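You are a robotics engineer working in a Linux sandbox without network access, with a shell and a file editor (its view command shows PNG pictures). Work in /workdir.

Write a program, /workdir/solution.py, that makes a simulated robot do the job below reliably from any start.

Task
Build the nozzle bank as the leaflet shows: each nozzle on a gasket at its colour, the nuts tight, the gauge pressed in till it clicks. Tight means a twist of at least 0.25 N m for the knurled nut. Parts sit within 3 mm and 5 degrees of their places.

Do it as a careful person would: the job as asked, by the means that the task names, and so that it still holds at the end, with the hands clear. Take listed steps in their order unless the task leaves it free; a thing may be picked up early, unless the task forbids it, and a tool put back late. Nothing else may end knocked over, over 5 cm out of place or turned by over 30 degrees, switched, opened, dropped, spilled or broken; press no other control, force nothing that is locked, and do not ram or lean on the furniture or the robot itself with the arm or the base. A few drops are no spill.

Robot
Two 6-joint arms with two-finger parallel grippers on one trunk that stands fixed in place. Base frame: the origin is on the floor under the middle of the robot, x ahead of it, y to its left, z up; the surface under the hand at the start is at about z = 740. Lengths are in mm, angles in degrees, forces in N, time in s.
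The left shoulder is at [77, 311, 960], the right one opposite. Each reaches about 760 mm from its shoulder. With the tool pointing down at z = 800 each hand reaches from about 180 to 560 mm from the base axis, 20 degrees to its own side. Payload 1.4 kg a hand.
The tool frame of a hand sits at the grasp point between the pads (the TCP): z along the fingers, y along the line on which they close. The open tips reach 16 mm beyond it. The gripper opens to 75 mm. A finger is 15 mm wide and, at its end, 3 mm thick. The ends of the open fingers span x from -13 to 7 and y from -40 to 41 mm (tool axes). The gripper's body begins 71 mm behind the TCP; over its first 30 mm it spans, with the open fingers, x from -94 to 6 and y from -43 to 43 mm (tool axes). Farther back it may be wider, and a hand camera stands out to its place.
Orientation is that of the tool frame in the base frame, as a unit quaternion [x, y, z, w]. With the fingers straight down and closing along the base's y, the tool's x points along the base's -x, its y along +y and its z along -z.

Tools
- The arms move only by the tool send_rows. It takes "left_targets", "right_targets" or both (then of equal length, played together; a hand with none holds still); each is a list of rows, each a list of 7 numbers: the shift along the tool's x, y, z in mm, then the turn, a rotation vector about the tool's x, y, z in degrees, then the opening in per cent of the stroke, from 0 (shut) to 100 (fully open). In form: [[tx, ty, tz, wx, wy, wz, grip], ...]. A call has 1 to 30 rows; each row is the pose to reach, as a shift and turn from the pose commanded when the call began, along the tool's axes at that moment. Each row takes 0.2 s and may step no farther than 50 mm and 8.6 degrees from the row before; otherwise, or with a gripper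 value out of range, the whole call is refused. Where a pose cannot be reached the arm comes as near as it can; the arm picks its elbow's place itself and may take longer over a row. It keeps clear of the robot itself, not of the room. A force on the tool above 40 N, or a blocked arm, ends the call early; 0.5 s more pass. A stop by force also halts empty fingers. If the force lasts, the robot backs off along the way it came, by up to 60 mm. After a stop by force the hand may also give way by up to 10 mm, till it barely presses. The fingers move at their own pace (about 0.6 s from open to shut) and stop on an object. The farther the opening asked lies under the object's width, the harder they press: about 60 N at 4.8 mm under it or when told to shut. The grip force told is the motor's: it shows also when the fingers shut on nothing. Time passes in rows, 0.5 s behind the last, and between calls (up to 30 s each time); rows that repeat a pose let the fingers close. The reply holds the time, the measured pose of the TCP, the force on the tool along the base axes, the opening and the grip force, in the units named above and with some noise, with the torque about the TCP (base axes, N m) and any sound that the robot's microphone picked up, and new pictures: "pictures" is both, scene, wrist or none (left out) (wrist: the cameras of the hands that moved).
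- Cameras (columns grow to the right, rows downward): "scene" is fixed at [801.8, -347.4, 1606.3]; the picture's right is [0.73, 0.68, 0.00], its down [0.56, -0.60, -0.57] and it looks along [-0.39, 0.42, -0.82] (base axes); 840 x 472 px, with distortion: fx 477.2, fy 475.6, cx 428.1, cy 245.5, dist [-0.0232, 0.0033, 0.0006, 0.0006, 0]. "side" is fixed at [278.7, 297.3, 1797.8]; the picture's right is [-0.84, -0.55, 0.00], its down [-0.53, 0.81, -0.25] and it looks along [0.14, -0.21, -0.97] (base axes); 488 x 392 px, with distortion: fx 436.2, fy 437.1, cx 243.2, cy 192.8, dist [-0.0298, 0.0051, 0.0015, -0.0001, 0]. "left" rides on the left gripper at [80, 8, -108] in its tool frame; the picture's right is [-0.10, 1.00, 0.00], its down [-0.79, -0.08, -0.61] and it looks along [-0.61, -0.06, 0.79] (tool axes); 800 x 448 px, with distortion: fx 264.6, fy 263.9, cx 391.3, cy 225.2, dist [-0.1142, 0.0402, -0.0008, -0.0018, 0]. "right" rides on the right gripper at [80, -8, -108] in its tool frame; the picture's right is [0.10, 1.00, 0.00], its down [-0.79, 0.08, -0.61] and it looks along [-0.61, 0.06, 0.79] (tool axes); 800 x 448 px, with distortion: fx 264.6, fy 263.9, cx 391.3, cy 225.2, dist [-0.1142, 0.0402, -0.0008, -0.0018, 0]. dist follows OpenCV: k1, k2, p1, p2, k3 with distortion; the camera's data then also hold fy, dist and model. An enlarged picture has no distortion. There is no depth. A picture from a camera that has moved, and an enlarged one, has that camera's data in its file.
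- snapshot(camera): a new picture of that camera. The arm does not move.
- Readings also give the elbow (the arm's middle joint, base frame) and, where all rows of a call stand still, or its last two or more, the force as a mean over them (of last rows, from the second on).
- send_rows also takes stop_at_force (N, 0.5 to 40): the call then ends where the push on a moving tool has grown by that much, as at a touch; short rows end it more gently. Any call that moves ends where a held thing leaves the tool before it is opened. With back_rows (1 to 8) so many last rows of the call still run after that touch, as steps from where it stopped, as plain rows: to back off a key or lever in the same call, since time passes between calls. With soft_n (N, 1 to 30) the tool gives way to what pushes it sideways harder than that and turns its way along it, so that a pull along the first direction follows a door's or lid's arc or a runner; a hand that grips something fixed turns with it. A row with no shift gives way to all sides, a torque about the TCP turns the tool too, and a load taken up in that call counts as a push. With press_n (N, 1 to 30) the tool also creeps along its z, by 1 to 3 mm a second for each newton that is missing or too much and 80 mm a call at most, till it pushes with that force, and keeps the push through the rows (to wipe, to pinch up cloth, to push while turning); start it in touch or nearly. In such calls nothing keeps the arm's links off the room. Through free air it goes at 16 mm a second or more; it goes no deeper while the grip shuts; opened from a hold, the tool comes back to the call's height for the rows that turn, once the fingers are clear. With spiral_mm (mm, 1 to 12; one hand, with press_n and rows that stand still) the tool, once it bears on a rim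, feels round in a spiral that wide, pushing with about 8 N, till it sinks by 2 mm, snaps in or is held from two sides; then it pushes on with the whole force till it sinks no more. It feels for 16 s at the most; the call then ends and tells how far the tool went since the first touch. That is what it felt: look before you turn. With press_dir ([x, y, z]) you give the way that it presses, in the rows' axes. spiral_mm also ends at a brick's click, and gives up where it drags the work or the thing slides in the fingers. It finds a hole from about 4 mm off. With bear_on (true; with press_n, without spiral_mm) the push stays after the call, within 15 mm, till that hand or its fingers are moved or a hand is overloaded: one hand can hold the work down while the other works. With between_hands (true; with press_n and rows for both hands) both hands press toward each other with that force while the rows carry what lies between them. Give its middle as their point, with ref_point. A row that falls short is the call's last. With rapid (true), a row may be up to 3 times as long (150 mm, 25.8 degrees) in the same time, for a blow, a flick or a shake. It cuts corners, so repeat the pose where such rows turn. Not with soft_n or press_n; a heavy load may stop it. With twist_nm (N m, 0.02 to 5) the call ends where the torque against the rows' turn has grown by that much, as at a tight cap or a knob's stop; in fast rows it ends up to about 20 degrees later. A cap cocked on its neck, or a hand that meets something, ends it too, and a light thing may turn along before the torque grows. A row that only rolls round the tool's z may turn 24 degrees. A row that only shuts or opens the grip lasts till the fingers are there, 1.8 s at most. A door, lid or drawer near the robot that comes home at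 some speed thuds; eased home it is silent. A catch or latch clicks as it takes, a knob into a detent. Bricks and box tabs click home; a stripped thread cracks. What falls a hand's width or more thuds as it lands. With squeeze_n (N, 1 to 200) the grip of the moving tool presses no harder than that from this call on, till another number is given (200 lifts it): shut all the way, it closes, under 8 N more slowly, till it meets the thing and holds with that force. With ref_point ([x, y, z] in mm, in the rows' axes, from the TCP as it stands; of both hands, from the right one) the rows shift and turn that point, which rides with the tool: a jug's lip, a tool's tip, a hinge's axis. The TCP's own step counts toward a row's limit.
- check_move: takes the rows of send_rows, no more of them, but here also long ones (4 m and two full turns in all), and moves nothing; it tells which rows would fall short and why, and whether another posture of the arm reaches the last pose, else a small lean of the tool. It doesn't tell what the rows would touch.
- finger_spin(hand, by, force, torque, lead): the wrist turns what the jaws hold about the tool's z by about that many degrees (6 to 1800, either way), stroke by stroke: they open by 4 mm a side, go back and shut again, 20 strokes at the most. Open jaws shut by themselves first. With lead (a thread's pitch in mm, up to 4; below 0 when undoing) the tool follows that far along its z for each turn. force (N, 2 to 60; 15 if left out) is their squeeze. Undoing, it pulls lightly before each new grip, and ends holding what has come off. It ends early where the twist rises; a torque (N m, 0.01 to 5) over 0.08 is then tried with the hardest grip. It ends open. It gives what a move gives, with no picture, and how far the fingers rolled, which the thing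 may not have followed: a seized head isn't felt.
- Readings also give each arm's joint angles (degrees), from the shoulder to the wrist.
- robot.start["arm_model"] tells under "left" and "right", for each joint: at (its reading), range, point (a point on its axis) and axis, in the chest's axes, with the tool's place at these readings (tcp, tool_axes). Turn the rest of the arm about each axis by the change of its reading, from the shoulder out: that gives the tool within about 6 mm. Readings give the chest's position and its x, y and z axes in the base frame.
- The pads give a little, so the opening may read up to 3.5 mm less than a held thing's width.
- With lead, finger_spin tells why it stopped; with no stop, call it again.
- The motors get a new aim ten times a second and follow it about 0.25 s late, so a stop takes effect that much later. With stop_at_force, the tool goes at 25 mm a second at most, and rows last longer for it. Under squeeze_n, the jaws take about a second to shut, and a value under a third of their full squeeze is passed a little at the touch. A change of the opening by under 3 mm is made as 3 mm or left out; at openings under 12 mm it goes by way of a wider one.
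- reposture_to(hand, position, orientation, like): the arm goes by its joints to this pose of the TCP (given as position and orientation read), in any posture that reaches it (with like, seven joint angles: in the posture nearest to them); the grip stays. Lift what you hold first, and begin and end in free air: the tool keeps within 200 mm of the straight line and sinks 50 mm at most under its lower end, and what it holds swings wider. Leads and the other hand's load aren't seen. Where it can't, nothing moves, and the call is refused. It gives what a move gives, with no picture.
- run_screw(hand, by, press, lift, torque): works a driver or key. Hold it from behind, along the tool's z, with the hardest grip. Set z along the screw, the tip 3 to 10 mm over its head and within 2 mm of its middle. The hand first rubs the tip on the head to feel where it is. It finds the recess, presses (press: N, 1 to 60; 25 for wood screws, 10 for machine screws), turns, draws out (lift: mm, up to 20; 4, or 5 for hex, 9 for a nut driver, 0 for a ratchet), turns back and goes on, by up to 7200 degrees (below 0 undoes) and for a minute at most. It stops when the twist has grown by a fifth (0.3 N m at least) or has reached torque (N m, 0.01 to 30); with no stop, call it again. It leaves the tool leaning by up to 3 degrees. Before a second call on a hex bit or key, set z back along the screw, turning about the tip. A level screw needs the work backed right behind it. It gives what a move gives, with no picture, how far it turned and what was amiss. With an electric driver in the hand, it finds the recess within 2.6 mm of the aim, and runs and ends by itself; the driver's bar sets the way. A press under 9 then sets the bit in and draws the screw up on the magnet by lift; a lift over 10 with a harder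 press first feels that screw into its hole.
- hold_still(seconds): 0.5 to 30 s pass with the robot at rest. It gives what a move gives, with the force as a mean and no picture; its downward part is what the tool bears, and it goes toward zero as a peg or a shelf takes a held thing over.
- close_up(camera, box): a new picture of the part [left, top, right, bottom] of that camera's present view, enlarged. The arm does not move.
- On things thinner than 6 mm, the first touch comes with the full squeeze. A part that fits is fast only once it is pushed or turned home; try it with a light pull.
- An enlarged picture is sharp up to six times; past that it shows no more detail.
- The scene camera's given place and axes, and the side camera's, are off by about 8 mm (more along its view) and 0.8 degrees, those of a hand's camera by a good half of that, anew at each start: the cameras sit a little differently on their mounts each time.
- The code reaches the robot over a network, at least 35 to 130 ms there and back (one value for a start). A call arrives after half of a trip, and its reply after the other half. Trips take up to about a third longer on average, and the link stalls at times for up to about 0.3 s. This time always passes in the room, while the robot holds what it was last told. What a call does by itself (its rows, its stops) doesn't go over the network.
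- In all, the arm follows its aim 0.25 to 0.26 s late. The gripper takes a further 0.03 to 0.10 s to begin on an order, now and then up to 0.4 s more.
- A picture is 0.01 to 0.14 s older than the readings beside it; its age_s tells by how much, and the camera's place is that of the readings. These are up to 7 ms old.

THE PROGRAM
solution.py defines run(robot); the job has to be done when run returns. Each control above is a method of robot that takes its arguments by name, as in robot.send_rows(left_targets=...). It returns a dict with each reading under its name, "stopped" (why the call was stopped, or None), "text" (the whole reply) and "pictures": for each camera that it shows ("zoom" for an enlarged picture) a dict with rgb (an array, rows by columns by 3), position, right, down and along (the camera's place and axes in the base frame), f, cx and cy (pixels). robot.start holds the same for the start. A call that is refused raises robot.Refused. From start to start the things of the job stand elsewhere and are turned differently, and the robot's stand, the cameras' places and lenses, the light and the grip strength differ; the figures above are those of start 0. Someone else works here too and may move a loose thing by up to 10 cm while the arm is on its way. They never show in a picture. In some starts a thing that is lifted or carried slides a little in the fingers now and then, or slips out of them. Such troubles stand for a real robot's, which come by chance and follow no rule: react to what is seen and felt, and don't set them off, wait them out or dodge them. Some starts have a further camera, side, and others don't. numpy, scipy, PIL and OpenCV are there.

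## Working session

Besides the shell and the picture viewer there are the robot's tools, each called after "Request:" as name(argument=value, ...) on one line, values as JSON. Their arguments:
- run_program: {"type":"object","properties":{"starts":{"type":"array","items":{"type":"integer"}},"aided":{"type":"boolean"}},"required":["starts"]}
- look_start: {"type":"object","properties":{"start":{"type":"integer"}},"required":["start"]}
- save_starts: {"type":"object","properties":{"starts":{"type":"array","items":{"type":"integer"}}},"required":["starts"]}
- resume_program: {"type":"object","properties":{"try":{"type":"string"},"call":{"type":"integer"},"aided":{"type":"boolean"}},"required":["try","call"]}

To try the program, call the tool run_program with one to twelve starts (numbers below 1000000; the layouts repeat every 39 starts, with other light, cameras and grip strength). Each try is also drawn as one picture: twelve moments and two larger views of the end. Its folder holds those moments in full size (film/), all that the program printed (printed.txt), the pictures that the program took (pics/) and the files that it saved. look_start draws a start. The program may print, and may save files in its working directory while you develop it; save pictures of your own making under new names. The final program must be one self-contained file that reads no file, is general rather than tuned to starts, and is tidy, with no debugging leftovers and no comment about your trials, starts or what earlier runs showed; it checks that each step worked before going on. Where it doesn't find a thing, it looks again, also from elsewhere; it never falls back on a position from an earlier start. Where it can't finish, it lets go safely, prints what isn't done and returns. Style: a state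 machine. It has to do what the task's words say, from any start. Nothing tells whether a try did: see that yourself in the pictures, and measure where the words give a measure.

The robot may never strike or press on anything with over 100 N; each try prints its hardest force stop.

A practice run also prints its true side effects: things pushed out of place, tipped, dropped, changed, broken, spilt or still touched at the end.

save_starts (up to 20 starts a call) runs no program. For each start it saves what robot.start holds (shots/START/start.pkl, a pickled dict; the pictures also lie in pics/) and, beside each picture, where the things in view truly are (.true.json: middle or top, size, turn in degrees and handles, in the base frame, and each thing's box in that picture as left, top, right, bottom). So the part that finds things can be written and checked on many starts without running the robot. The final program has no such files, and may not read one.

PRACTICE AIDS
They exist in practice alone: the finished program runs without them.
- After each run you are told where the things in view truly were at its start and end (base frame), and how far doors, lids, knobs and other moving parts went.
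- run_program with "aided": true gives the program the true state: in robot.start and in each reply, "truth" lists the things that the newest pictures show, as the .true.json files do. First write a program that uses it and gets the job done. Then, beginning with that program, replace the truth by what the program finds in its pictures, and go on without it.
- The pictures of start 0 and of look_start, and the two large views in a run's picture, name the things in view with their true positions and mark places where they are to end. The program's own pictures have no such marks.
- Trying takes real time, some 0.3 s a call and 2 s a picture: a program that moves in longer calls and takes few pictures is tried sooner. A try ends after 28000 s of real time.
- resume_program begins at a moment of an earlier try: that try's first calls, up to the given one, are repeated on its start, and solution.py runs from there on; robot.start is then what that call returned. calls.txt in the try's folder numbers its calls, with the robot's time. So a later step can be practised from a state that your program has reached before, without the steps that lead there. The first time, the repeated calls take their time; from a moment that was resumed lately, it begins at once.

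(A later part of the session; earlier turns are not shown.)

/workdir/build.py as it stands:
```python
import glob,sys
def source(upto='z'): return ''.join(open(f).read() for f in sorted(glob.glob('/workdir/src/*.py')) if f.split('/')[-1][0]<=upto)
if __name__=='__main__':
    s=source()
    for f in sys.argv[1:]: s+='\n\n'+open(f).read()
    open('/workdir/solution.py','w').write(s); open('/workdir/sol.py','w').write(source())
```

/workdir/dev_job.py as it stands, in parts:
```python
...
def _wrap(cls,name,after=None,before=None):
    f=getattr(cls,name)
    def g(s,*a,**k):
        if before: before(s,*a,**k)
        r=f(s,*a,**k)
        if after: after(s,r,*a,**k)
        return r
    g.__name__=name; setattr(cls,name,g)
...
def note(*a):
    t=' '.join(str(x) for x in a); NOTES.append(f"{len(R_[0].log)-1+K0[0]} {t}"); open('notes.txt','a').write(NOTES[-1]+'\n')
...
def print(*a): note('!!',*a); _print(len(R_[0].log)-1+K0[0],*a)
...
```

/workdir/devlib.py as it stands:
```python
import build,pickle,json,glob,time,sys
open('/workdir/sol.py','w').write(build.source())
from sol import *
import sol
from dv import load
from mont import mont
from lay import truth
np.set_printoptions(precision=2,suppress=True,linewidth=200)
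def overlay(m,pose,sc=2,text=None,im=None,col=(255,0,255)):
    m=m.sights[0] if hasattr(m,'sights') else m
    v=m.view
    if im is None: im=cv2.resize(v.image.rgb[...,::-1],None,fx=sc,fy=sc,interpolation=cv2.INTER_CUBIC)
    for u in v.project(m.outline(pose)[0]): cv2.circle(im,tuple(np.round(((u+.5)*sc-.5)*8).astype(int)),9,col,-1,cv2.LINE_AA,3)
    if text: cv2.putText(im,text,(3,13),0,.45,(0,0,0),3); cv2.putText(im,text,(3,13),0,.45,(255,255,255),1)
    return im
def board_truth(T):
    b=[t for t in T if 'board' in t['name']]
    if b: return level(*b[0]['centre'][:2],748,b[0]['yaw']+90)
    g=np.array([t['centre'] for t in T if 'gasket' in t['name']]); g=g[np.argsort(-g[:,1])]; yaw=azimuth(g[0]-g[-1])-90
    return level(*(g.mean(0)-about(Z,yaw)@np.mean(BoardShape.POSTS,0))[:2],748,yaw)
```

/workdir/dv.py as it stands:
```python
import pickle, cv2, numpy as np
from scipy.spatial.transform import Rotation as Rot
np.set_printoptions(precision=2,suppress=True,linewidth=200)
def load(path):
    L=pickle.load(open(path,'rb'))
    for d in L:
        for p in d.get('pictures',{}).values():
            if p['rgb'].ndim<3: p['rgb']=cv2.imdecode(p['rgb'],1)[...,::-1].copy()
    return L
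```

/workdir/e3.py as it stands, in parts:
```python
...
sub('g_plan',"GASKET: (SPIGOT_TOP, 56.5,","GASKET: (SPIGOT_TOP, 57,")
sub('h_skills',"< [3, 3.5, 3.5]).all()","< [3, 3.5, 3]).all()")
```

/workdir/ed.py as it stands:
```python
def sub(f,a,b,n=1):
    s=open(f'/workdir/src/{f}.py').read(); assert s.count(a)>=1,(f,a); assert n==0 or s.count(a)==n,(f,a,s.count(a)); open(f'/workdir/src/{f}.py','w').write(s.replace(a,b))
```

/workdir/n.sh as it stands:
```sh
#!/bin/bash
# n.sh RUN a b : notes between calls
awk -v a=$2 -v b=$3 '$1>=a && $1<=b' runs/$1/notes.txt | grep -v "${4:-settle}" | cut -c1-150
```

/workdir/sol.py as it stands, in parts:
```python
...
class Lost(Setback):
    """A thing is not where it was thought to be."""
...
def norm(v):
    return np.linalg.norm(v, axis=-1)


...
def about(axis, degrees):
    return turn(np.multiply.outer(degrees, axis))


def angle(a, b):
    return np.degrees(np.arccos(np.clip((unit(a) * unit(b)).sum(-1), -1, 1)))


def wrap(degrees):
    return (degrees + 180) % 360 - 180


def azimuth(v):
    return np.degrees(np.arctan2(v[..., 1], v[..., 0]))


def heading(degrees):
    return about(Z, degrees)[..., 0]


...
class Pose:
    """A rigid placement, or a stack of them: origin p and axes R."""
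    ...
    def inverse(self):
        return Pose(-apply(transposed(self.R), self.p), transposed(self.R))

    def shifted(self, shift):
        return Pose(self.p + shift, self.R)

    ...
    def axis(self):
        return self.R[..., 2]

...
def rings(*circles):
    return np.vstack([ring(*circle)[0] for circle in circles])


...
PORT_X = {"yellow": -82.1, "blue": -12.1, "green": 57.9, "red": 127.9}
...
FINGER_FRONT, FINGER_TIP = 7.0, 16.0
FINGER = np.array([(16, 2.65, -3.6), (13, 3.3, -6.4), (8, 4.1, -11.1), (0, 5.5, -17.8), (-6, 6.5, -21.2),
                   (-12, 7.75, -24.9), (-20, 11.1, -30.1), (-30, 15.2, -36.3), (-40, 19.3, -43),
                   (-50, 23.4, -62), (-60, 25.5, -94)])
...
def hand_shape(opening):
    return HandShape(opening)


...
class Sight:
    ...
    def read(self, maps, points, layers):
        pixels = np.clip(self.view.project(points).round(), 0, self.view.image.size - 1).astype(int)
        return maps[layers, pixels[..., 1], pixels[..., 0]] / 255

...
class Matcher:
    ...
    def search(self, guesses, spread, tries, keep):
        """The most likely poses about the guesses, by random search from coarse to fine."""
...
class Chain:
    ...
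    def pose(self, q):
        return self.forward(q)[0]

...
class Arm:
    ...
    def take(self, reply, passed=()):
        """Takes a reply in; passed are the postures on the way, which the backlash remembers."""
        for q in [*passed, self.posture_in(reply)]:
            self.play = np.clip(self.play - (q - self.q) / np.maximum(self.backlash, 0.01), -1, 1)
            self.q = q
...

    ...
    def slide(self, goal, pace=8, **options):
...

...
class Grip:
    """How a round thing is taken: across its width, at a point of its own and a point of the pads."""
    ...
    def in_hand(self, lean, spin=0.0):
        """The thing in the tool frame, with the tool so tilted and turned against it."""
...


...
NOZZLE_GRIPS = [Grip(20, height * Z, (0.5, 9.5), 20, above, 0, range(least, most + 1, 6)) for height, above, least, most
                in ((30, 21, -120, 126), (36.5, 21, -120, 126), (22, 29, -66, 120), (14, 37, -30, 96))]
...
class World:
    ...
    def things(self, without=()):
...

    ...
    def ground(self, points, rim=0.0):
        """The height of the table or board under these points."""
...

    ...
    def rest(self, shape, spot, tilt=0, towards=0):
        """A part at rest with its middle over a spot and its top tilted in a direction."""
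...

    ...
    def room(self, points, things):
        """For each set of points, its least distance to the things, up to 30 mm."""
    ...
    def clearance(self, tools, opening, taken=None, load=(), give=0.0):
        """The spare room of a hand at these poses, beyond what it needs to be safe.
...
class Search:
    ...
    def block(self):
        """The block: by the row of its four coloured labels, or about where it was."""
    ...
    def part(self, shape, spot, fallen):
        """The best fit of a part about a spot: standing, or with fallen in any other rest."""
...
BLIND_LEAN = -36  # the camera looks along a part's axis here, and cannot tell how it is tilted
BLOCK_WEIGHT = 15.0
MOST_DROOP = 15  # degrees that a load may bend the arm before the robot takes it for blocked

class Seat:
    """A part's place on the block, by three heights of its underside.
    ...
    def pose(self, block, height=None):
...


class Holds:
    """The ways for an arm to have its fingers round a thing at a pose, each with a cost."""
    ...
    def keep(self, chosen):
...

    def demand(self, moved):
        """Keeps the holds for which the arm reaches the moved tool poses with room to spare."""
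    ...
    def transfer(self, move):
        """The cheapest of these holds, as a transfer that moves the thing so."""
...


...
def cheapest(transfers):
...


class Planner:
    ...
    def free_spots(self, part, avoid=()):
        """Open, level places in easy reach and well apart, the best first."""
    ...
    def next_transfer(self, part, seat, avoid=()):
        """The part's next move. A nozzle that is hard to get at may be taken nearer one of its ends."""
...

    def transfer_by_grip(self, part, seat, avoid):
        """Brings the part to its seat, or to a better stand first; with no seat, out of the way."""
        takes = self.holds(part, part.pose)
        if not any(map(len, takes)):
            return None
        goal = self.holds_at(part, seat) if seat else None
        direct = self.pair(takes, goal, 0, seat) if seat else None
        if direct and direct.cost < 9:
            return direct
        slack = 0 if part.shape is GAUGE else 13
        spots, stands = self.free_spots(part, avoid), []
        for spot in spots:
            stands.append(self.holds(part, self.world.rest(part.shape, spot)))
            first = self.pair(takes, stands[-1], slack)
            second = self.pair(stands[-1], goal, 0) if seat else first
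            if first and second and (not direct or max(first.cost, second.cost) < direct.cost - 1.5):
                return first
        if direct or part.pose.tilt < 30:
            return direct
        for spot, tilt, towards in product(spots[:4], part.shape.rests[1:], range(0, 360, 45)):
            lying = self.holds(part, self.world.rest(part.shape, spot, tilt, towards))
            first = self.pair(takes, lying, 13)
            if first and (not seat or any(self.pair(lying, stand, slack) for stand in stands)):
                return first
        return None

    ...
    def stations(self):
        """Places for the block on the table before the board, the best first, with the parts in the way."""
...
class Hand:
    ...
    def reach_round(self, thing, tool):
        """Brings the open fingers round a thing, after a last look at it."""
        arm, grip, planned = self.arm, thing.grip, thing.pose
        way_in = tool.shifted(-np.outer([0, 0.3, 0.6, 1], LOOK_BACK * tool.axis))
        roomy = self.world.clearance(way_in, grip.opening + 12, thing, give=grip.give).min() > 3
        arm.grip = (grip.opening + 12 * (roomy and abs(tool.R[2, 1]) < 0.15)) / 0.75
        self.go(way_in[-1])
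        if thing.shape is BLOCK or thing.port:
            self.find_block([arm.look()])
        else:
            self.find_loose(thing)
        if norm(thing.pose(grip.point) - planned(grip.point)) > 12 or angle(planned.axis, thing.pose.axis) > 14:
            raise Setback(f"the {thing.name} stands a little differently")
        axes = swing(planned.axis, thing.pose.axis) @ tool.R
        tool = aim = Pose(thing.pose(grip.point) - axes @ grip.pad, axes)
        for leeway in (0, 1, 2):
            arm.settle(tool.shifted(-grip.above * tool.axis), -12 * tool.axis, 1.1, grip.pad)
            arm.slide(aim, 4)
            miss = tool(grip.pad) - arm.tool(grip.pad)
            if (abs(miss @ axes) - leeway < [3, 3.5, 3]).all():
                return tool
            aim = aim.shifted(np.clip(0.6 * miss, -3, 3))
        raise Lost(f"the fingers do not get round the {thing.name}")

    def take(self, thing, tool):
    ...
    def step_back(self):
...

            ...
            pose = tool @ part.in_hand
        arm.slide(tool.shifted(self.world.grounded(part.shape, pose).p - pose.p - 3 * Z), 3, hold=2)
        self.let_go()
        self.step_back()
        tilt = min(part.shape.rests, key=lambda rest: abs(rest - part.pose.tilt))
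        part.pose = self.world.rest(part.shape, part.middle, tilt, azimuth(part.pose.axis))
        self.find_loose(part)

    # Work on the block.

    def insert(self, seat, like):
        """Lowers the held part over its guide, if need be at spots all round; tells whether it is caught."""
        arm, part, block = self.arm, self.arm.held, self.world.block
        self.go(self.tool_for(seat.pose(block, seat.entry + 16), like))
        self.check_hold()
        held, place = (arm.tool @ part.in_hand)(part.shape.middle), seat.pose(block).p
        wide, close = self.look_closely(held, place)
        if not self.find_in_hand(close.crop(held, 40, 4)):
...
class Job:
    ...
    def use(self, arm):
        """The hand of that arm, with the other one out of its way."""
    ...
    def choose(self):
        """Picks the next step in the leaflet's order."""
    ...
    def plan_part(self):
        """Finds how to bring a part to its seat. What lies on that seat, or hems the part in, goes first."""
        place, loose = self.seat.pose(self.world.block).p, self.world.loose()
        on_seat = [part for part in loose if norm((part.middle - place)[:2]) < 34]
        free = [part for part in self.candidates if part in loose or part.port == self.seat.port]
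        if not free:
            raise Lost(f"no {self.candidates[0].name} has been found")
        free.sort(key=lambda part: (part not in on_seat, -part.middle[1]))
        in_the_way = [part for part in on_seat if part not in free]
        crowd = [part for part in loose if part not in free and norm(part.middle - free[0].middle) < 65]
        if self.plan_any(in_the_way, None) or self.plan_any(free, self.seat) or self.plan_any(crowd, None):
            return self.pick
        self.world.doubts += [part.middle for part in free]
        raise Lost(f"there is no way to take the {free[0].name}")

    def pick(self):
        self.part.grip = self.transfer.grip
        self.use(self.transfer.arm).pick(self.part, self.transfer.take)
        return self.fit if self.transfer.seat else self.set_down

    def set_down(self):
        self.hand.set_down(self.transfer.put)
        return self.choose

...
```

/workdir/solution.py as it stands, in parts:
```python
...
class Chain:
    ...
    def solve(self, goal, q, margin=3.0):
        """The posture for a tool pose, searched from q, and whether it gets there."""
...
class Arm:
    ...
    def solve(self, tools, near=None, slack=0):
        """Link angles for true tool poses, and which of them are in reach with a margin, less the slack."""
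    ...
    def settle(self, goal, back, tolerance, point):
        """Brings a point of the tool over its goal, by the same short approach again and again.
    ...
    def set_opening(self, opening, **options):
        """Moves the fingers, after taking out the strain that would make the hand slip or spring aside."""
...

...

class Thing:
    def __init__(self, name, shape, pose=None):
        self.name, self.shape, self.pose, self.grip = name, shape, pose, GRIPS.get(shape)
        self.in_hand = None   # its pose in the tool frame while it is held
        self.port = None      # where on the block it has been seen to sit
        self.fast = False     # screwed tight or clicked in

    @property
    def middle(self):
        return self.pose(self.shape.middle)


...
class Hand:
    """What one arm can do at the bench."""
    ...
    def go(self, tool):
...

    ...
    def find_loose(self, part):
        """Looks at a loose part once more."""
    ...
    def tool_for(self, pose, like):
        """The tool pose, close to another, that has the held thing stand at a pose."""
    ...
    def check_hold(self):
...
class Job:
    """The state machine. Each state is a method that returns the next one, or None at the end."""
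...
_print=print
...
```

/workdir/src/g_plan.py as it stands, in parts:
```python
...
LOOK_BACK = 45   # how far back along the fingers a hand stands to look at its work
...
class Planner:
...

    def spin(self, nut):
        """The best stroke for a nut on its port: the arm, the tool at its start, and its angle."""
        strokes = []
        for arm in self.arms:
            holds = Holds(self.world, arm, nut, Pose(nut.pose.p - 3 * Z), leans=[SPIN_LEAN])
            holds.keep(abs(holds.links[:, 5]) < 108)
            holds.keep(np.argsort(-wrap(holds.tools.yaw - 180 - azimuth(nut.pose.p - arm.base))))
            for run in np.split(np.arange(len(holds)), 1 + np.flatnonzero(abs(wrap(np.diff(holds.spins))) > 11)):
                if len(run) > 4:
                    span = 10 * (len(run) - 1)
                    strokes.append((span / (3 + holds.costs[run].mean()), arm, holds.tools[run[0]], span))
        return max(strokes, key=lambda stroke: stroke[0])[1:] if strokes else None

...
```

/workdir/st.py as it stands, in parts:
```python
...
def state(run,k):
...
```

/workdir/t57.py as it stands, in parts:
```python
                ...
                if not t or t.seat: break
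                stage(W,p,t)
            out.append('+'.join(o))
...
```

View /workdir/v/a.png

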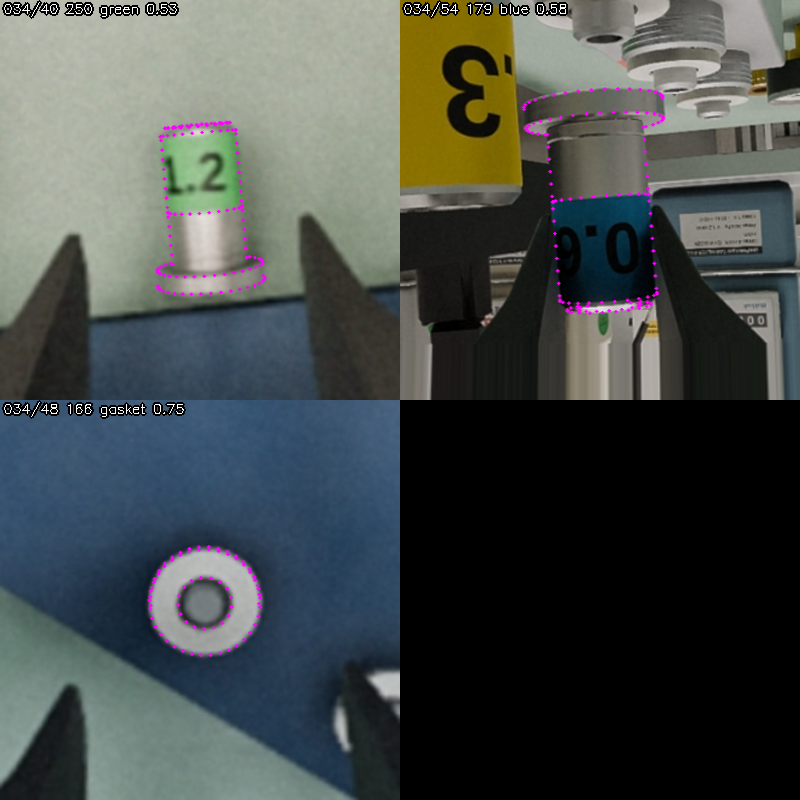

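```bash
cd /workdir && cat > t63.py <<'E'
from st import *
for a in sys.argv[1:]:
    run,k=a.split(':'); job=state(run,int(k)); w=job.world; job.choose(); job.plan_part(); t=job.transfer; p=job.part
    ih=t.take.inverse()@p.pose
    print(a,p.name,p.middle,t.grip.point,'lean',azimuth(-ih.axis[[2,0]]).round(),'cost',t.cost,bool(t.seat),'tilt',180-t.take.tilt,180-t.put.tilt,t.arm.name)
E
python3 t63.py 034_start40:248 034_start54:167 034_start48:164; ./n.sh 034_start40 300 345; cat > t64.py <<'E'
from devlib import *
# for each nozzle grip: the least gap between the flange and the pad's outline, by lean
for g in NOZZLE_GRIPS:
    out=[]
    for lean in g.leans:
        fl=g.in_hand(lean)(rings((0,14.4),(4.4,14.4))); fl=fl[abs(fl[:,1])>9.5]
        far=np.interp(-fl[:,2],-FINGER[:,0],FINGER[:,2])
        d=np.max([fl[:,0]-7,(far-fl[:,0])*.8,fl[:,2]-16],0).min(); out.append(f'{lean}:{d:.0f}')
    print(g.point[2],' '.join(out))
E
python3 t64.py
```

```text
034_start40:248 green nozzle [317.97 212.48 752.36] [ 0.  0. 30.] lean -114.0 cost 2.8730563652899432 False tilt 17.000000000388866 17.000000000388866 left
034_start54:167 blue nozzle [472.56 413.37 752.36] [ 0.  0. 30.] lean 60.0 cost 6.110714620221032 True tilt 37.000000000138016 60.07672983097822 left
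034_start48:164 gasket [499.1    7.37 759.  ] [0. 0. 2.] lean -6.0 cost 1.802408661997553 True tilt 5.999912215412024 6.064042181949333 left
301   fit block 0.67 0.77 [ 1.3 -1.5  0.4 -0.1 -0.1 -0.1]
301   fit yellow 0.49 1.00 [ 0.2  0.5  0.9 -0.4 -1.3 -0. ]
301   sits yellow nozzle yellow True False
304   fit block 0.67 0.81 [-0.9  1.   0.1 -0.1  0.   0. ]
304   fit blue 0.58 1.00 [ 0.2 -0.3  1.6 -0.3 -0.6  0. ]
304   sits blue nozzle blue True False
308   fit block 0.68 0.78 [ 0.9  1.3 -0.2  0.  -0.2  0. ]
308   fit gasket 0.65 0.89 [ 0.3  0.1 -1.4  0.4  0.3 -0. ]
308   sits gasket green True False
311   fit block 0.67 0.81 [ 0.3 -0.1  0.6 -0.1 -0.2 -0. ]
311   fit gasket 0.66 0.65 [ 0.4  0.3 -1.7  0.2  0.7 -0. ]
311   sits gasket red True False
311 PICK green nozzle
314   fit green 0.65 1.00 [ 0.7  0.5  0.9  0.  -2.1  2.4]
316   round left green nozzle 15 [-0.4 -0.   0.2]
318   shut 19.7 20.5
319 SET_DOWN green nozzle
322   fit green 0.36 1.00 [-2.7 -0.1  2.2  0.1  0.2  0.1]
327   fit green 0.50 0.91 [ 8.1 -6.   0.5  0.4 -0.3  5.2]
327 PICK green nozzle
330   fit green 0.56 1.00 [-0.8  1.5  0.  -1.7  1.4  0.5]
332   round left green nozzle 31 [ 1.  -0.1  2.8]
334   shut 19.2 20.2
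335 SET_DOWN green nozzle
338   fit green 0.58 1.00 [-0.2  0.2  0.8 -0.3 -1.2  0.6]
343   fit green 0.69 1.00 [-1.4  5.3  0.2 -0.2 -0.6  0. ]
343 PICK green nozzle
345   fit green 0.62 1.00 [-0.9 -0.9 -0.4  0.2 -0.5 -0. ]
30.0 -120:-6 -114:-3 -108:-1 -102:2 -96:4 -90:6 -84:8 -78:11 -72:13 -66:12 -60:12 -54:12 -48:12 -42:12 -36:12 -30:12 -24:13 -18:15 -12:17 -6:18 0:19 6:18 12:17 18:15 24:13 30:13 36:13 42:12 48:12 54:13 60:13 66:13 72:15 78:17 84:18 90:19 96:18 102:17 108:15 114:13 120:11 126:9
36.5 -120:-3 -114:0 -108:3 -102:6 -96:9 -90:11 -84:14 -78:17 -72:19 -66:17 -60:16 -54:16 -48:16 -42:16 -36:16 -30:17 -24:19 -18:21 -12:23 -6:24 0:26 6:24 12:23 18:21 24:19 30:18 36:17 42:17 48:17 54:17 60:18 66:19 72:21 78:23 84:24 90:26 96:24 102:23 108:21 114:19 120:17 126:14
22.0 -66:7 -60:7 -54:7 -48:7 -42:7 -36:7 -30:7 -24:8 -18:8 -12:9 -6:10 0:11 6:10 12:9 18:8 24:7 30:7 36:6 42:7 48:7 54:6 60:7 66:7 72:8 78:9 84:10 90:11 96:10 102:9 108:7 114:6 120:4
14.0 -30:2 -24:2 -18:2 -12:2 -6:3 0:3 6:2 12:2 18:1 24:1 30:1 36:1 42:1 48:1 54:1 60:1 66:1 72:1 78:2 84:2 90:3 96:2
```

```bash
cd /workdir && python3 - <<'E'
from ed import sub
sub('e_world','((30, 21, -120, 126), (36.5, 21, -120, 126), (22, 29, -66, 120), (14, 37, -30, 96))','((30, 21, -96, 126), (36.5, 21, -108, 126), (22, 29, -66, 114), (17, 34, -30, 96))')
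E
grep -h "stroke\|TIGHTEN" runs/034_start41/notes.txt | cut -c1-120 | head -40
python3 - <<'E'
import re,glob,numpy as np
rows=[]
for f in sorted(glob.glob('/workdir/runs/034*/notes.txt')):
    free=[];out=[]
    for l in open(f):
        if 'TIGHTEN' in l: free=[]
        m=re.search(r'stroke (\d+) ([\d.]+) (True|False) \[(.*?)\]',l)
        if not m: continue
        pk=[float(x) for x in m[4].split(',')]
        if m[1]=='32' and m[3]=='False': free.append(pk[-1])
        if m[1]=='200' and m[3]=='True': out.append(f"{pk[-1]:.2f}-{np.median(free):.2f}={pk[-1]-np.median(free):.2f}({m[2]})")
    print(f.split('/')[-2],*out)
E
```

```text
375 TIGHTEN nut
389   stroke 32 210.0 False [0.08, 0.13, 0.13, 0.14, 0.07] [ 1.8  0.4 -0.2]
400   stroke 32 210.0 False [0.04, 0.09, 0.11, 0.08, 0.06] [ 2.   0.7 -0.8]
411   stroke 32 210.0 False [0.07, 0.06, 0.15, 0.09, 0.04] [ 2.5  0.9 -1.4]
422   stroke 32 210.0 False [0.06, 0.09, 0.1, 0.05, -0.03] [ 1.3  0.  -1.2]
433   stroke 32 210.0 False [0.06, 0.06, 0.1, 0.07, 0.08] [2.4 1.2 0. ]
441   stroke 32 67.5 True [-0.04, -0.03, -0.03, 0.07, 0.46] [-0.5 -0.4  0.1]
448   stroke 200 4.5 True [-0.03, -0.05, -0.08, 0.27, 0.51] [-0.8 -2.   0.9]
451 TIGHTEN nut
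464   stroke 32 210.0 False [0.1, 0.11, 0.09, 0.11, 0.08] [ 0.2 -1.8 -1.4]
475   stroke 32 210.0 False [0.06, 0.1, 0.1, 0.09, 0.1] [ 2.3 -0.7 -1.2]
486   stroke 32 210.0 False [0.05, 0.09, 0.07, 0.12, 0.09] [ 2.4 -0.9 -0.6]
497   stroke 32 210.0 False [0.09, 0.09, 0.06, 0.11, 0.09] [ 1.1 -1.9 -1.1]
508   stroke 32 210.0 False [0.07, 0.08, 0.08, 0.09, 0.1] [ 2.2 -0.6 -1.7]
516   stroke 32 67.5 True [-0.03, -0.03, -0.03, 0.1, 0.5] [ 2.6 -1.1  0.3]
523   stroke 200 4.5 True [-0.05, 0.03, 0.06, 0.37, 0.62] [ 0.5 -1.2  1.5]
526 TIGHTEN nut
540   stroke 32 210.0 False [0.05, -0.06, 0.08, 0.07, 0.09] [ 0.3 -1.9 -0.2]
551   stroke 32 210.0 False [0.12, 0.03, 0.11, 0.1, 0.09] [ 0.4 -1.8 -0.7]
562   stroke 32 210.0 False [0.1, 0.09, 0.14, 0.08, 0.1] [ 0.6 -2.  -0.4]
573   stroke 32 210.0 False [0.07, 0.11, 0.13, 0.09, 0.14] [ 0.5 -1.9 -1.3]
584   stroke 32 210.0 False [0.14, 0.09, 0.1, 0.08, -0.05] [ 0.7 -2.6 -2.7]
592   stroke 32 67.5 True [-0.03, 0.05, -0.04, 0.02, 0.62] [ 0.4 -1.4  0. ]
599   stroke 200 4.5 True [-0.03, 0.01, -0.03, 0.39, 0.54] [ 0.1 -0.3  2.1]
602 TIGHTEN nut
615   stroke 32 210.0 False [0.1, 0.13, 0.08, 0.1, 0.08] [ 4.2  0.3 -0.8]
626   stroke 32 210.0 False [0.09, 0.05, 0.11, 0.11, 0.1] [ 2.7 -0.3 -2.2]
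637   stroke 32 210.0 False [0.09, 0.04, 0.07, 0.13, 0.08] [ 2.4 -0.6 -0.4]
648   stroke 32 210.0 False [0.05, 0.09, 0.1, 0.09, 0.06] [ 2.7 -0.7 -2.3]
659   stroke 32 210.0 False [0.11, 0.09, 0.13, 0.09, 0.05] [ 1.8 -0.8 -0.6]
667   stroke 32 67.5 True [-0.04, 0.02, 0.02, 0.03, 0.25] [-0.   0.2  1.5]
677   stroke 200 9.0 True [0.23, 0.31, 0.45, 0.47, 0.53] [-1.2 -1.2 -1.3]
034_start40 0.51-0.09=0.42(4.5) 0.56-0.08=0.48(4.5) 0.60-0.07=0.53(12.0) 0.58-0.08=0.50(13.5)
034_start41 0.51-0.06=0.45(4.5) 0.62-0.09=0.53(4.5) 0.54-0.09=0.45(4.5) 0.53-0.08=0.45(9.0)
034_start45 0.58-0.07=0.51(4.5) 0.56-0.08=0.48(7.5) 0.63-0.05=0.58(6.0) 0.60-0.08=0.52(4.5)
034_start46 0.55-0.07=0.48(3.0) 0.52-0.09=0.43(4.5) 0.61-0.09=0.52(4.5) 0.55-0.06=0.49(4.5)
034_start48 0.65-0.10=0.55(13.5) 0.54-0.09=0.45(4.5) 0.51-0.08=0.43(9.0) 0.54-0.10=0.44(4.5)
034_start49 0.61-0.10=0.51(6.0) 0.58-0.10=0.48(7.5) 0.61-0.09=0.52(4.5) 0.57-0.10=0.47(4.5)
034_start50 0.60-0.08=0.52(4.5) 0.58-0.09=0.49(4.5) 0.62-0.07=0.55(4.5) 0.56-0.10=0.47(10.5)
034_start52 0.53-0.05=0.48(6.0) 0.56-0.08=0.48(4.5) 0.56-0.08=0.48(10.5) 0.60-0.11=0.49(4.5)
034_start54 0.54-0.09=0.45(7.5) 0.56-0.10=0.46(12.0) 0.53-0.10=0.43(10.5) 0.54-0.09=0.45(12.0)
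034_start57 0.58-0.05=0.53(7.5) 0.59-0.07=0.52(4.5) 0.52-0.07=0.45(7.5) 0.64-0.07=0.57(4.5)
034_start59 0.55-0.10=0.45(6.0) 0.62-0.06=0.56(4.5) 0.63-0.09=0.54(4.5) 0.61-0.08=0.53(6.0)
034_start67 0.59-0.09=0.50(4.5) 0.56-0.09=0.47(4.5) 0.64-0.08=0.56(4.5) 0.61-0.09=0.52(4.5)
```

```bash
cd /workdir && sed -i 's/            stage(W,p,t)/            p.grip=t.grip; stage(W,p,t)/; s/o.append(f.{t.cost:.0f}. if t/o.append(f"{t.grip.point[2]:.0f}:{t.cost:.0f}" if t/' t57.py && (timeout 560 python3 t57.py 1 4 15 > o1.txt 2>&1 & timeout 560 python3 t57.py 10 13 17 20 26 > o2.txt 2>&1; wait); cat o1.txt o2.txt
```

```text
1 green nozzle [337. 198. 752.] [-181.  243.    4.] 30:0+30:7+30:0 30:7+30:0 30:6+30:0 30:5 17:9+30:7+30:0 30:0+30:6 30:0+30:6 30:3+30:7+30:0 30:0+30:7+30:0 30:0+30:7+30:0 30:7+30:0 30:0+30:7+30:0
1 red nozzle [442. 350. 752.] [-76. 395.   4.] 30:0+30:7 30:0+30:7 30:8+30:5 30:7 30:7 30:10+30:5 30:10+30:5 30:10+30:5 30:8+30:5 30:7+30:5 30:8+30:5 30:0+30:7
4 red nozzle [551. 448. 752.] [-67. 393.   4.] 30:1+30:7+30:1 30:1+30:7+30:1 30:1+30:7+30:1 30:1+30:7+30:1 30:5 30:9+30:1 30:9+30:1 30:9+30:1 30:10+30:1 30:8+30:1 30:1+30:7+30:1 30:1+30:7+30:1
15 blue nozzle [470. 408. 752.] [-97. 406.   4.] 30:0+30:6 30:0+30:6 30:0+30:6 30:7+30:0 30:5 30:5 30:5 30:5 30:5 30:5 30:0+30:6 30:0+30:6
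15 green nozzle [381. 205. 752.] [-189.  204.    4.] 30:0+30:8+30:0 30:0+30:8+30:0 30:8+30:0 30:4 30:5 30:10 30:8 30:0+30:5 30:0+30:8+30:0 30:10 30:0+30:8+30:0 30:0+30:8+30:0
10 green nozzle [343. 337. 752.] [-174.  270.    4.] 30:0+30:8+30:0 30:0+30:8+30:0 30:8+30:0 30:6 30:6 22:11 30:2+30:6 30:2+30:6 30:3+30:8+30:0 30:0+30:8+30:0 30:0+30:8+30:0 30:0+30:8+30:0
13 red nozzle [422. 499. 752.] [-96. 394.   4.] 30:0+30:8+30:0 30:0+30:8+30:0 30:0+30:8+30:0 30:8+30:0 30:5 30:5 36:8 30:10+30:0 30:10+30:0 30:2+30:8+30:0 36:9 30:0+30:8+30:0
17 blue nozzle [446. 346. 752.] [-176.  294.    4.] 30:0+30:5 30:0+30:5 30:8+30:0 30:5 30:5 36:8 36:9 36:9 30:8+30:0 36:8 30:0+30:5 30:0+30:5
20 blue nozzle [433. 339. 752.] [-189.  282.    4.] 30:0+30:5 30:0+30:5 30:8+30:0 30:5 30:5 36:9 36:10 36:9 36:9 36:9 30:0+30:5 30:0+30:5
```

```bash
cd /workdir && python3 - <<'E'
from ed import sub
sub('g_plan','''    def transfer_by_grip(self''','''    def nudge(self, part):
        """A push from behind with the fingertips, that takes a part which cannot be gripped towards open ground."""
        world, hull, found = self.world, part.pose(part.shape.hull), []
        spots, others = np.array(self.free_spots(part)), world.things([part, world.board]) + world.fixtures
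        for way in heading(np.arange(0, 360, 15)):
            rooms = world.room(hull + np.outer(np.linspace(0, NUDGE - 10, 7), way)[:, None], others)
            end = part.middle + NUDGE * way
            if rooms.min() < min(rooms[0], 0) - 1 or world.ground(end, 15) > hull[:, 2].min() + 2:
                continue
            behind = part.middle + (((hull - part.middle) @ way).min() - 13) * way
            behind[2] = hull[:, 2].min() + 2
            part.grip = Grip(0, part.pose.inverse()(behind), (1.5, FINGER_TIP), 0, 36, 0, range(-30, 31, 6))
            for arm in self.arms:
                holds = Holds(world, arm, part, Pose(behind - part.grip.point))
                holds.demand(lambda tools: tools.shifted(NUDGE * way))
                holds.keep(world.room(holds.tools(hand_shape(13).fingers), [part]) > 2)
                holds.costs += norm(spots - end).min() / 15 - rooms[-1] / 5
                found.append(holds.transfer(Pose(NUDGE * way)))
        return cheapest(found)

    def transfer_by_grip(self''')
sub('g_plan','''BLOCK_WEIGHT = 15.0
''','''NUDGE = 70       # how far the fingertips go when they push a part
BLOCK_WEIGHT = 15.0
''')
sub('h_skills','''    # Work on the block.
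''','''    def nudge(self, part, start, end):
        """Pushes a part over the bench with the fingertips."""
        tool = self.reach_round(part, start)
        self.arm.slide(tool.shifted(end.p - start.p), 4)
        self.step_back()

    # Work on the block.
''')
sub('h_skills','''        roomy = self.world.clearance(way_in, grip.opening + 12, thing, give=grip.give).min() > 3
''','''        roomy = grip.width > 0 and self.world.clearance(way_in, grip.opening + 12, thing, give=grip.give).min() > 3
''')
sub('i_job','''        self.world.doubts += [part.middle for part in free]
        raise Lost(f"there is no way to take the {free[0].name}")
''','''        self.world.doubts += [part.middle for part in free]
        self.part, self.transfer = free[0], self.planner.nudge(free[0])
        if not self.transfer:
            raise Lost(f"there is no way to take the {self.part.name}")
        return self.nudge

    def nudge(self):
        self.part.grip = self.transfer.grip
        self.use(self.transfer.arm).nudge(self.part, self.transfer.take, self.transfer.put)
        return self.survey
''')
E
cat > t61.py <<'E'
from t9 import *
def case(s,kind,k,tilt,tw,c):
    W,A=world(s); P=Planner(W,A); st,bl=P.stations()[0]; W.block.pose=st
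    for p in bl: p.pose=None
    groups=dict(gasket=W.gaskets,nozzle=W.nozzles,nut=W.nuts,gauge=[W.gauge])
    for kk,g in groups.items():
        if kk==kind: break
        for p,port in zip(g,PORT_X): p.port=port; p.pose=Seat(port,p.shape).pose(W.block)
    p=groups[kind][k]; p.pose=W.rest(p.shape,np.array(c,float),tilt,tw); out=[]; t0=time.time()
    for _ in range(5):
        t=P.next_transfer(p,Seat(list(PORT_X)[k],p.shape))
        if t: out.append('OK'); break
        t=P.nudge(p)
        if not t: out.append('NONE'); break
        d=t.put.p-t.take.p; out.append(f'{azimuth(d):.0f} {t.arm.name[0]} yaw{wrap(t.take.yaw-180):.0f} t{180-t.take.tilt:.0f}'); p.pose=W.rest(p.shape,p.middle+d*55/70,tilt,tw)
    print(s,kind,c,out,'%.0fs'%(time.time()-t0),flush=True)
C=[(0,'nozzle',2,97,-113,[269,17,752]),(0,'nozzle',0,97,12,[242,-24,752]),(2,'nozzle',2,97,65,[301,182,752]),(3,'nozzle',2,97,-54,[255,14,752]),(2,'nozzle',0,97,-137,[217,-72,752]),(0,'nut',0,0,0,[259,4,750]),(3,'nut',0,90,71,[253,164,760]),(2,'nut',0,0,0,[252,60,750]),(1,'nut',0,90,3,[255,-4,760]),(3,'nut',0,90,-135,[253,153,760]),(3,'gasket',0,0,0,[260,14,742]),(3,'gauge',0,53,30,[250,14,752])]
for c in C[int(sys.argv[1])::2]: case(*c)
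E
(timeout 560 python3 t61.py 0 > o1.txt 2>&1 & timeout 560 python3 t61.py 1 > o2.txt 2>&1; wait); cat o1.txt o2.txt
```

```text
0 nozzle [269, 17, 752] ['NONE'] 5s
2 nozzle [301, 182, 752] ['NONE'] 4s
2 nozzle [217, -72, 752] ['NONE'] 4s
3 nut [253, 164, 760] ['NONE'] 5s
1 nut [255, -4, 760] ['NONE'] 6s
3 gasket [260, 14, 742] ['NONE'] 5s
0 nozzle [242, -24, 752] ['-120 r yaw80 t6', 'NONE'] 9s
3 nozzle [255, 14, 752] ['90 l yaw-90 t0', '90 l yaw-90 t0', '-90 r yaw80 t18', '90 l yaw-90 t0', '-90 r yaw80 t18'] 28s
0 nut [259, 4, 750] ['-120 r yaw90 t12', 'NONE'] 8s
2 nut [252, 60, 750] ['NONE'] 5s
3 nut [253, 153, 760] ['NONE'] 4s
3 gauge [250, 14, 752] ['NONE'] 5s
```

```bash
cd /workdir && python3 - <<'E'
import re
s=open('src/g_plan.py').read()
a=s.index('    def nudge(self, part):'); b=s.index('    def transfer_by_grip(self')
s=s[:a]+'''    def nudge(self, part):
        """A push from behind with the fingertips, that takes a part away from the block or along to its end."""
        world, hull, found = self.world, part.pose(part.shape.hull), []
        others, floor = world.things([part, world.board]) + world.fixtures, hull[:, 2].min() + 2
        for way, aside in product(heading(world.block.pose.yaw + np.arange(0, 360, 15)), (0, -7, 7)):
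            rooms = world.room(hull + np.outer(np.linspace(0, NUDGE - 10, 7), way)[:, None], others)
            behind = part.middle + (((hull - part.middle) @ way).min() - 13) * way + aside * np.cross(Z, way)
            behind[2], end = floor, part.middle + NUDGE * way
            if rooms.min() < min(rooms[0], 0) - 1 or world.ground(end, 15) > floor or world.room(behind[None], others) < 2:
                continue
            part.grip = Grip(-9, part.pose.inverse()(behind), (1.5, FINGER_TIP), 0, 36, 0, range(-30, 31, 10))
            for arm, axes in product(self.arms, about(way, [0, -18, 18])):
                axes = about(Z, azimuth(axes[:, 2])) @ about(Y, angle(axes[:, 2], Z))
                holds = Holds(world, arm, part, Pose(behind, axes) @ Pose(-part.grip.point))
                holds.demand(lambda tools: tools.shifted(NUDGE * way))
                holds.keep(world.room(holds.tools(hand_shape(4).fingers), [part]) > 2)
                holds.costs += abs(aside) / 3 - rooms[-1] / 4 - abs(world.block.pose.inverse()(end)[0]) / 8
                found.append(holds.transfer(Pose(NUDGE * way)))
        return cheapest(found)

'''+s[b:]
open('src/g_plan.py','w').write(s)
E
(timeout 560 python3 t61.py 0 > o1.txt 2>&1 & timeout 560 python3 t61.py 1 > o2.txt 2>&1; wait); cat o1.txt o2.txt
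```

```text
0 nozzle [269, 17, 752] ['66 l yaw-110 t10', '81 l yaw-112 t19', 'OK'] 33s
2 nozzle [301, 182, 752] ['74 l yaw-120 t10', 'OK'] 12s
2 nozzle [217, -72, 752] ['-106 r yaw71 t21', 'OK'] 14s
3 nut [253, 164, 760] ['90 l yaw-87 t21', '90 r yaw100 t35', 'OK'] 21s
1 nut [255, -4, 760] ['90 l yaw-90 t18', '90 l yaw-90 t18', '90 l yaw-90 t18', 'OK'] 27s
3 gasket [260, 14, 742] ['-105 l yaw-90 t0', 'OK'] 12s
0 nozzle [242, -24, 752] ['-129 r yaw80 t10', '-114 r yaw88 t17', 'NONE'] 54s
3 nozzle [255, 14, 752] ['-105 r yaw90 t0', 'OK'] 19s
0 nut [259, 4, 750] ['-129 r yaw90 t0', 'OK'] 12s
2 nut [252, 60, 750] ['89 l yaw-85 t22', 'OK'] 15s
3 nut [253, 153, 760] ['-90 r yaw93 t21', '90 l yaw-100 t0', '-90 r yaw93 t21', '90 l yaw-100 t0', '-90 r yaw93 t21'] 55s
3 gauge [250, 14, 752] ['-90 r yaw90 t18', 'OK'] 13s
```

```bash
cd /workdir && cat > dev_drop.py <<'E'
# ---- development: let parts fall over the block on purpose, to exercise the recovery
_sp=Hand.seat_part; INJ=[None]
def _inj(s,seat,like):
    if INJ[0] is None:
        rng=np.random.default_rng(int(abs(s.world.board.pose.p.sum()*100))); INJ[0]=(rng,{int(rng.integers(1,5)),int(rng.integers(5,9)),int(rng.integers(9,13)),int(rng.choice([7,8,11,12,13,13]))})
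    rng,when=INJ[0]; n=1+sum(bool(p.port) for p in s.world.parts)
    if n in when:
        when.discard(n); part=s.arm.held
        for _ in range(8):
            d=np.r_[rng.normal(size=2)*22,0]; tool=s.tool_for(seat.pose(s.world.block,85 if n<5 else 110),like).shifted(d)
            if s.arm.solve(tool)[1] and s.world.clearance(tool,60)>3: break
        s.go(tool); note('DROP',part.name,d); s.arm.set_opening(part.grip.opening); s.arm.set_opening(0); s.check_hold()
    return _sp(s,seat,like)
Hand.seat_part=_inj
def _t(s): s.part.fast=True; return s.choose
Job.tighten=_t
_wrap(Job,'nudge',None,lambda s: note('NUDGE',s.part.name,s.part.middle,s.transfer.put.p-s.transfer.take.p))
_wrap(Hand,'pick',None,lambda s,p,t: note('  grip',p.grip.point[2],'rough'*(p.grip.narrowest==15),p.middle,round(p.pose.tilt),'blk',s.world.block.pose.inverse()(p.middle)))
MOST_IN_A_ROW,MOST_SETBACKS,MOST_ROUNDS=5,20,12
E
python3 build.py dev_rec.py dev_job.py dev_drop.py && python3 -c "import ast;ast.parse(open('solution.py').read())"; ls runs/034_start45 | grep state | tr '\n' ' '
```

```text
state_120.pkl state_139.pkl state_159.pkl state_181.pkl state_202.pkl state_226.pkl state_243.pkl state_274.pkl state_299.pkl state_325.pkl state_348.pkl state_38.pkl state_424.pkl state_499.pkl state_577.pkl state_59.pkl state_652.pkl state_674.pkl state_78.pkl state_98.pkl 
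```

```bash
cd /workdir && python3 - <<'E'
import base64
open('solution.py','a').write('\nimport base64\nRESUME=(59,base64.b64decode(%r))\n'%base64.b64encode(open('runs/034_start45/state_59.pkl','rb').read())+'''
INJ[0]=(np.random.default_rng(3),{1}); _pp=Job.plan_part; _N=[0]
def _p(s):
    _N[0]+=1
    if _N[0]==1:
        s.part=min(s.world.nuts,key=lambda n:n.middle[0]); s.transfer=s.planner.nudge(s.part); s.nudge(); _print(s.part.middle,s.transfer.put.p-s.transfer.take.p); s.part.pose=None
    return _pp(s) if _N[0]<2 else None
Job.plan_part=_p
Job.survey=lambda s: None
''')
E
```

```text
(no output)
```

Request:
resume_program(try="034_start45", call=59, aided=true)

```text
start 45: the program ran to its end; ended at 183 s after 5 calls; force stops 0; side effects: none; picture: runs/035_start45/film.png
truly, at the start (base frame, mm): manifold block middle [577.0, 280.0, 778.0], turned 74.0 degrees; white gasket middle [400.0, 273.0, 759.0], turned -90.0 degrees; yellow nozzle middle [460.0, 340.0, 769.0], turned -90.0 degrees; white gasket middle [400.0, 211.0, 759.0], turned -90.0 degrees; blue nozzle middle [347.0, 276.0, 761.0], turned -108.0 degrees; white gasket middle [400.0, 52.0, 759.0], turned -90.0 degrees; green nozzle middle [398.0, 340.0, 769.0], turned -90.0 degrees; white gasket middle [400.0, -10.0, 759.0], turned -90.0 degrees; red nozzle middle [420.0, 448.0, 769.0], turned -141.0 degrees; knurled nut middle [385.0, -161.0, 758.0], turned 77.0 degrees; knurled nut middle [435.0, -223.0, 758.0], turned -10.0 degrees; knurled nut middle [509.0, -157.0, 758.0], turned 11.0 degrees; knurled nut middle [552.0, -234.0, 758.0], turned -89.0 degrees; vacuum gauge middle [308.0, -130.0, 759.0], turned 2.0 degrees; gas meter middle [190.0,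 -685.0, 940.0], turned 180.0 degrees; nozzle bank board middle [518.0, 105.0, 754.0], turned -90.0 degrees
truly, at the end (base frame, mm): manifold block middle [295.0, 113.0, 770.0], turned 98.0 degrees; white gasket middle [400.0, 273.0, 759.0], turned -90.0 degrees; yellow nozzle middle [460.0, 340.0, 769.0], turned -90.0 degrees; white gasket middle [400.0, 211.0, 759.0], turned -90.0 degrees; blue nozzle middle [347.0, 276.0, 761.0], turned -108.0 degrees; white gasket middle [400.0, 52.0, 759.0], turned -90.0 degrees; green nozzle middle [398.0, 340.0, 769.0], turned -90.0 degrees; white gasket middle [400.0, -10.0, 759.0], turned -90.0 degrees; red nozzle middle [420.0, 448.0, 769.0], turned -141.0 degrees; knurled nut middle [385.0, -161.0, 758.0], turned 77.0 degrees; knurled nut middle [435.0, -223.0, 758.0], turned -10.0 degrees; knurled nut middle [509.0, -157.0, 758.0], turned 11.0 degrees; knurled nut middle [552.0, -234.0, 758.0], turned -89.0 degrees; vacuum gauge middle [308.0, -130.0, 759.0], turned 2.0 degrees; nozzle bank board middle [518.0, 105.0, 754.0], turned -90.0 degrees; nozzle bank leaflet middle [790.0, 105.0, 873.0], turned -90.0 degrees
62 Setback: the nut stands a little differently
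64 Not done: put on the gasket at the red port; put on the gasket at the green port; put on the gasket at the blue port; put on the gasket at the yellow port; put on the red nozzle at the red port; put on the green nozzle at the green port; put on the blue nozzle at the blue port; put on the yellow nozzle at the yellow port; put on the nut at the red port; put on the nut at the green port; put on the nut at the blue port; put on the nut at the yellow port; tighten the nut at the red port; tighten the nut at the green port; tighten the nut at the blue port; tighten the nut at the yellow port; press in the gauge at the gauge port
```

```bash
cd /workdir; cut -c1-150 runs/035*/notes.txt
```

```text
59 NUDGE nut [ 386.7 -168.2  758.5] [-26.3 -64.9   0. ]
62   fit nut 0.62 1.00 [ 1.   0.1  0.4 -1.1  0.4  0. ]
62 !! Setback: the nut stands a little differently
62 RECOVER nut
64 !! Not done: put on the gasket at the red port; put on the gasket at the green port; put on the gasket at the blue port; put on the gasket at the y
```

```bash
cd /workdir && python3 - <<'E'
from ed import sub
s=open('src/g_plan.py').read()
a=s.index('    def nudge(self, part):'); b=s.index('    def transfer_by_grip(self')
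s=s[:a]+s[b:]
a=s.index('    def spin(self, nut):')
s=s[:a]+'''    def pushes(self, part):
        """The free ways to push a part: the spot behind it, the direction, and a cost.

        Those that end in the open, or nearer to an end of the block, cost less.
        """
        world, hull = self.world, part.pose(part.shape.hull)
        others, floor = world.things([part, world.board]) + world.fixtures, hull[:, 2].min() + 2
        for way, aside in product(heading(world.block.pose.yaw + np.arange(0, 360, 15)), (0, -7, 7)):
            rooms = world.room(hull + np.outer(np.linspace(0, NUDGE - 10, 7), way)[:, None], others)
            behind = part.middle + (((hull - part.middle) @ way).min() - 13) * way + aside * np.cross(Z, way)
            behind[2], end = floor, part.middle + NUDGE * way
            free = rooms.min() > min(rooms[0], 0) - 1 and world.ground(end, 15) < floor
            if free and world.room(behind[None], others) > 2:
                yield behind, way, abs(aside) / 3 - rooms[-1] / 4 - abs(world.block.pose.inverse()(end)[0]) / 8

    def nudge(self, part):
        """The best push with the fingertips for a part that cannot be gripped where it lies."""
        part.grip, found = FINGERTIPS, []
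        for (behind, way, cost), arm, roll in product(self.pushes(part), self.arms, (0, -18, 18)):
            holds = Holds(self.world, arm, part, Pose(behind, about(way, roll)))
            holds.demand(lambda tools: tools.shifted(NUDGE * way))
            holds.keep(self.world.room(holds.tools(hand_shape(FINGERTIPS.opening).fingers), [part]) > 2)
            holds.costs += cost
            found.append(holds.transfer(Pose(NUDGE * way)))
        return cheapest(found)

'''+s[a:]
open('src/g_plan.py','w').write(s)
sub('e_world','''

class Thing:''','''FINGERTIPS = Grip(-9, (0, 0, 0), (1.5, FINGER_TIP), 0, 36, 0, range(-30, 31, 10))   # almost shut, to push with


class Thing:''')
sub('h_skills','''        tool = self.reach_round(part, start)
        self.arm.slide(tool.shifted(end.p - start.p), 4)
        self.step_back()
''','''        arm, planned = self.arm, part.middle
        arm.grip = FINGERTIPS.opening / 0.75
        self.go(start.shifted(-LOOK_BACK * start.axis))
        self.find_loose(part)
        drift = (part.middle - planned) * [1, 1, 0]
        arm.settle(start.shifted(drift - FINGERTIPS.above * start.axis), -12 * start.axis, 1.1, FINGERTIPS.pad)
        for tool in (start, end):
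            arm.slide(tool.shifted(drift), 4)
        self.step_back()
''')
sub('h_skills','roomy = grip.width > 0 and self','roomy = self')
sub('i_job','''    def nudge(self):
        self.part.grip = self.transfer.grip
''','''    def nudge(self):
''')
E
python3 build.py dev_rec.py dev_job.py dev_drop.py && python3 - <<'E'
import base64
open('solution.py','a').write('\nimport base64\nRESUME=(59,base64.b64decode(%r))\n'%base64.b64encode(open('runs/034_start45/state_59.pkl','rb').read())+'''
INJ[0]=(np.random.default_rng(3),{1}); _pp=Job.plan_part; _N=[0]
def _p(s):
    _N[0]+=1
    if _N[0]==1:
        s.part=min(s.world.nuts,key=lambda n:n.middle[0]); s.transfer=s.planner.nudge(s.part); s.nudge(); _print(s.part.middle,s.transfer.put.p-s.transfer.take.p); s.part.pose=None
    return _pp(s) if _N[0]<2 else None
Job.plan_part=_p
Job.survey=lambda s: None
''')
E
```

```text
(no output)
```

Request:
resume_program(try="034_start45", call=59, aided=true)

```text
start 45: the program ran to its end; ended at 232 s after 26 calls; force stops 0; side effects: none; picture: runs/036_start45/film.png
truly, at the start (base frame, mm): manifold block middle [577.0, 280.0, 778.0], turned 74.0 degrees; white gasket middle [400.0, 273.0, 759.0], turned -90.0 degrees; yellow nozzle middle [460.0, 340.0, 769.0], turned -90.0 degrees; white gasket middle [400.0, 211.0, 759.0], turned -90.0 degrees; blue nozzle middle [347.0, 276.0, 761.0], turned -108.0 degrees; white gasket middle [400.0, 52.0, 759.0], turned -90.0 degrees; green nozzle middle [398.0, 340.0, 769.0], turned -90.0 degrees; white gasket middle [400.0, -10.0, 759.0], turned -90.0 degrees; red nozzle middle [420.0, 448.0, 769.0], turned -141.0 degrees; knurled nut middle [385.0, -161.0, 758.0], turned 77.0 degrees;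 knurled nut middle [435.0, -223.0, 758.0], turned -10.0 degrees; knurled nut middle [509.0, -157.0, 758.0], turned 11.0 degrees; knurled nut middle [552.0, -234.0, 758.0], turned -89.0 degrees; vacuum gauge middle [308.0, -130.0, 759.0], turned 2.0 degrees; gas meter middle [190.0, -685.0, 940.0], turned 180.0 degrees; nozzle bank board middle [518.0, 105.0, 754.0], turned -90.0 degrees
truly, at the end (base frame, mm): manifold block middle [295.0, 113.0, 770.0], turned 98.0 degrees; white gasket middle [366.0, 178.0, 749.0], turned 166.0 degrees; yellow nozzle middle [460.0, 340.0, 769.0], turned -90.0 degrees; white gasket middle [400.0, 211.0, 759.0], turned -90.0 degrees; blue nozzle middle [347.0, 276.0, 761.0], turned -108.0 degrees; white gasket middle [400.0, 52.0, 759.0], turned -90.0 degrees; green nozzle middle [398.0, 340.0, 769.0], turned -90.0 degrees; white gasket middle [400.0, -10.0, 759.0], turned -90.0 degrees; red nozzle middle [420.0, 448.0, 769.0], turned -141.0 degrees; knurled nut middle [361.0, -214.0, 757.0], turned 78.0 degrees; knurled nut middle [435.0, -223.0, 758.0], turned -10.0 degrees; knurled nut middle [509.0, -157.0, 758.0], turned 11.0 degrees; knurled nut middle [552.0, -234.0, 758.0], turned -89.0 degrees; vacuum gauge middle [308.0, -130.0, 759.0], turned 2.0 degrees; nozzle bank board middle [518.0, 105.0, 754.0], turned -90.0 degrees; gas meter middle [190.0, -685.0, 940.0], turned 180.0 degrees
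[ 387.7 -167.7  758.5] [-26.3 -64.9   0. ]
81 Setback: the gasket is not in the fingers
85 Not done: put on the gasket at the red port; put on the gasket at the green port; put on the gasket at the blue port; put on the gasket at the yellow port; put on the red nozzle at the red port; put on the green nozzle at the green port; put on the blue nozzle at the blue port; put on the yellow nozzle at the yellow port; put on the nut at the red port; put on the nut at the green port; put on the nut at the blue port; put on the nut at the yellow port; tighten the nut at the red port; tighten the nut at the green port; tighten the nut at the blue port; tighten the nut at the yellow port; press in the gauge at the gauge port
```

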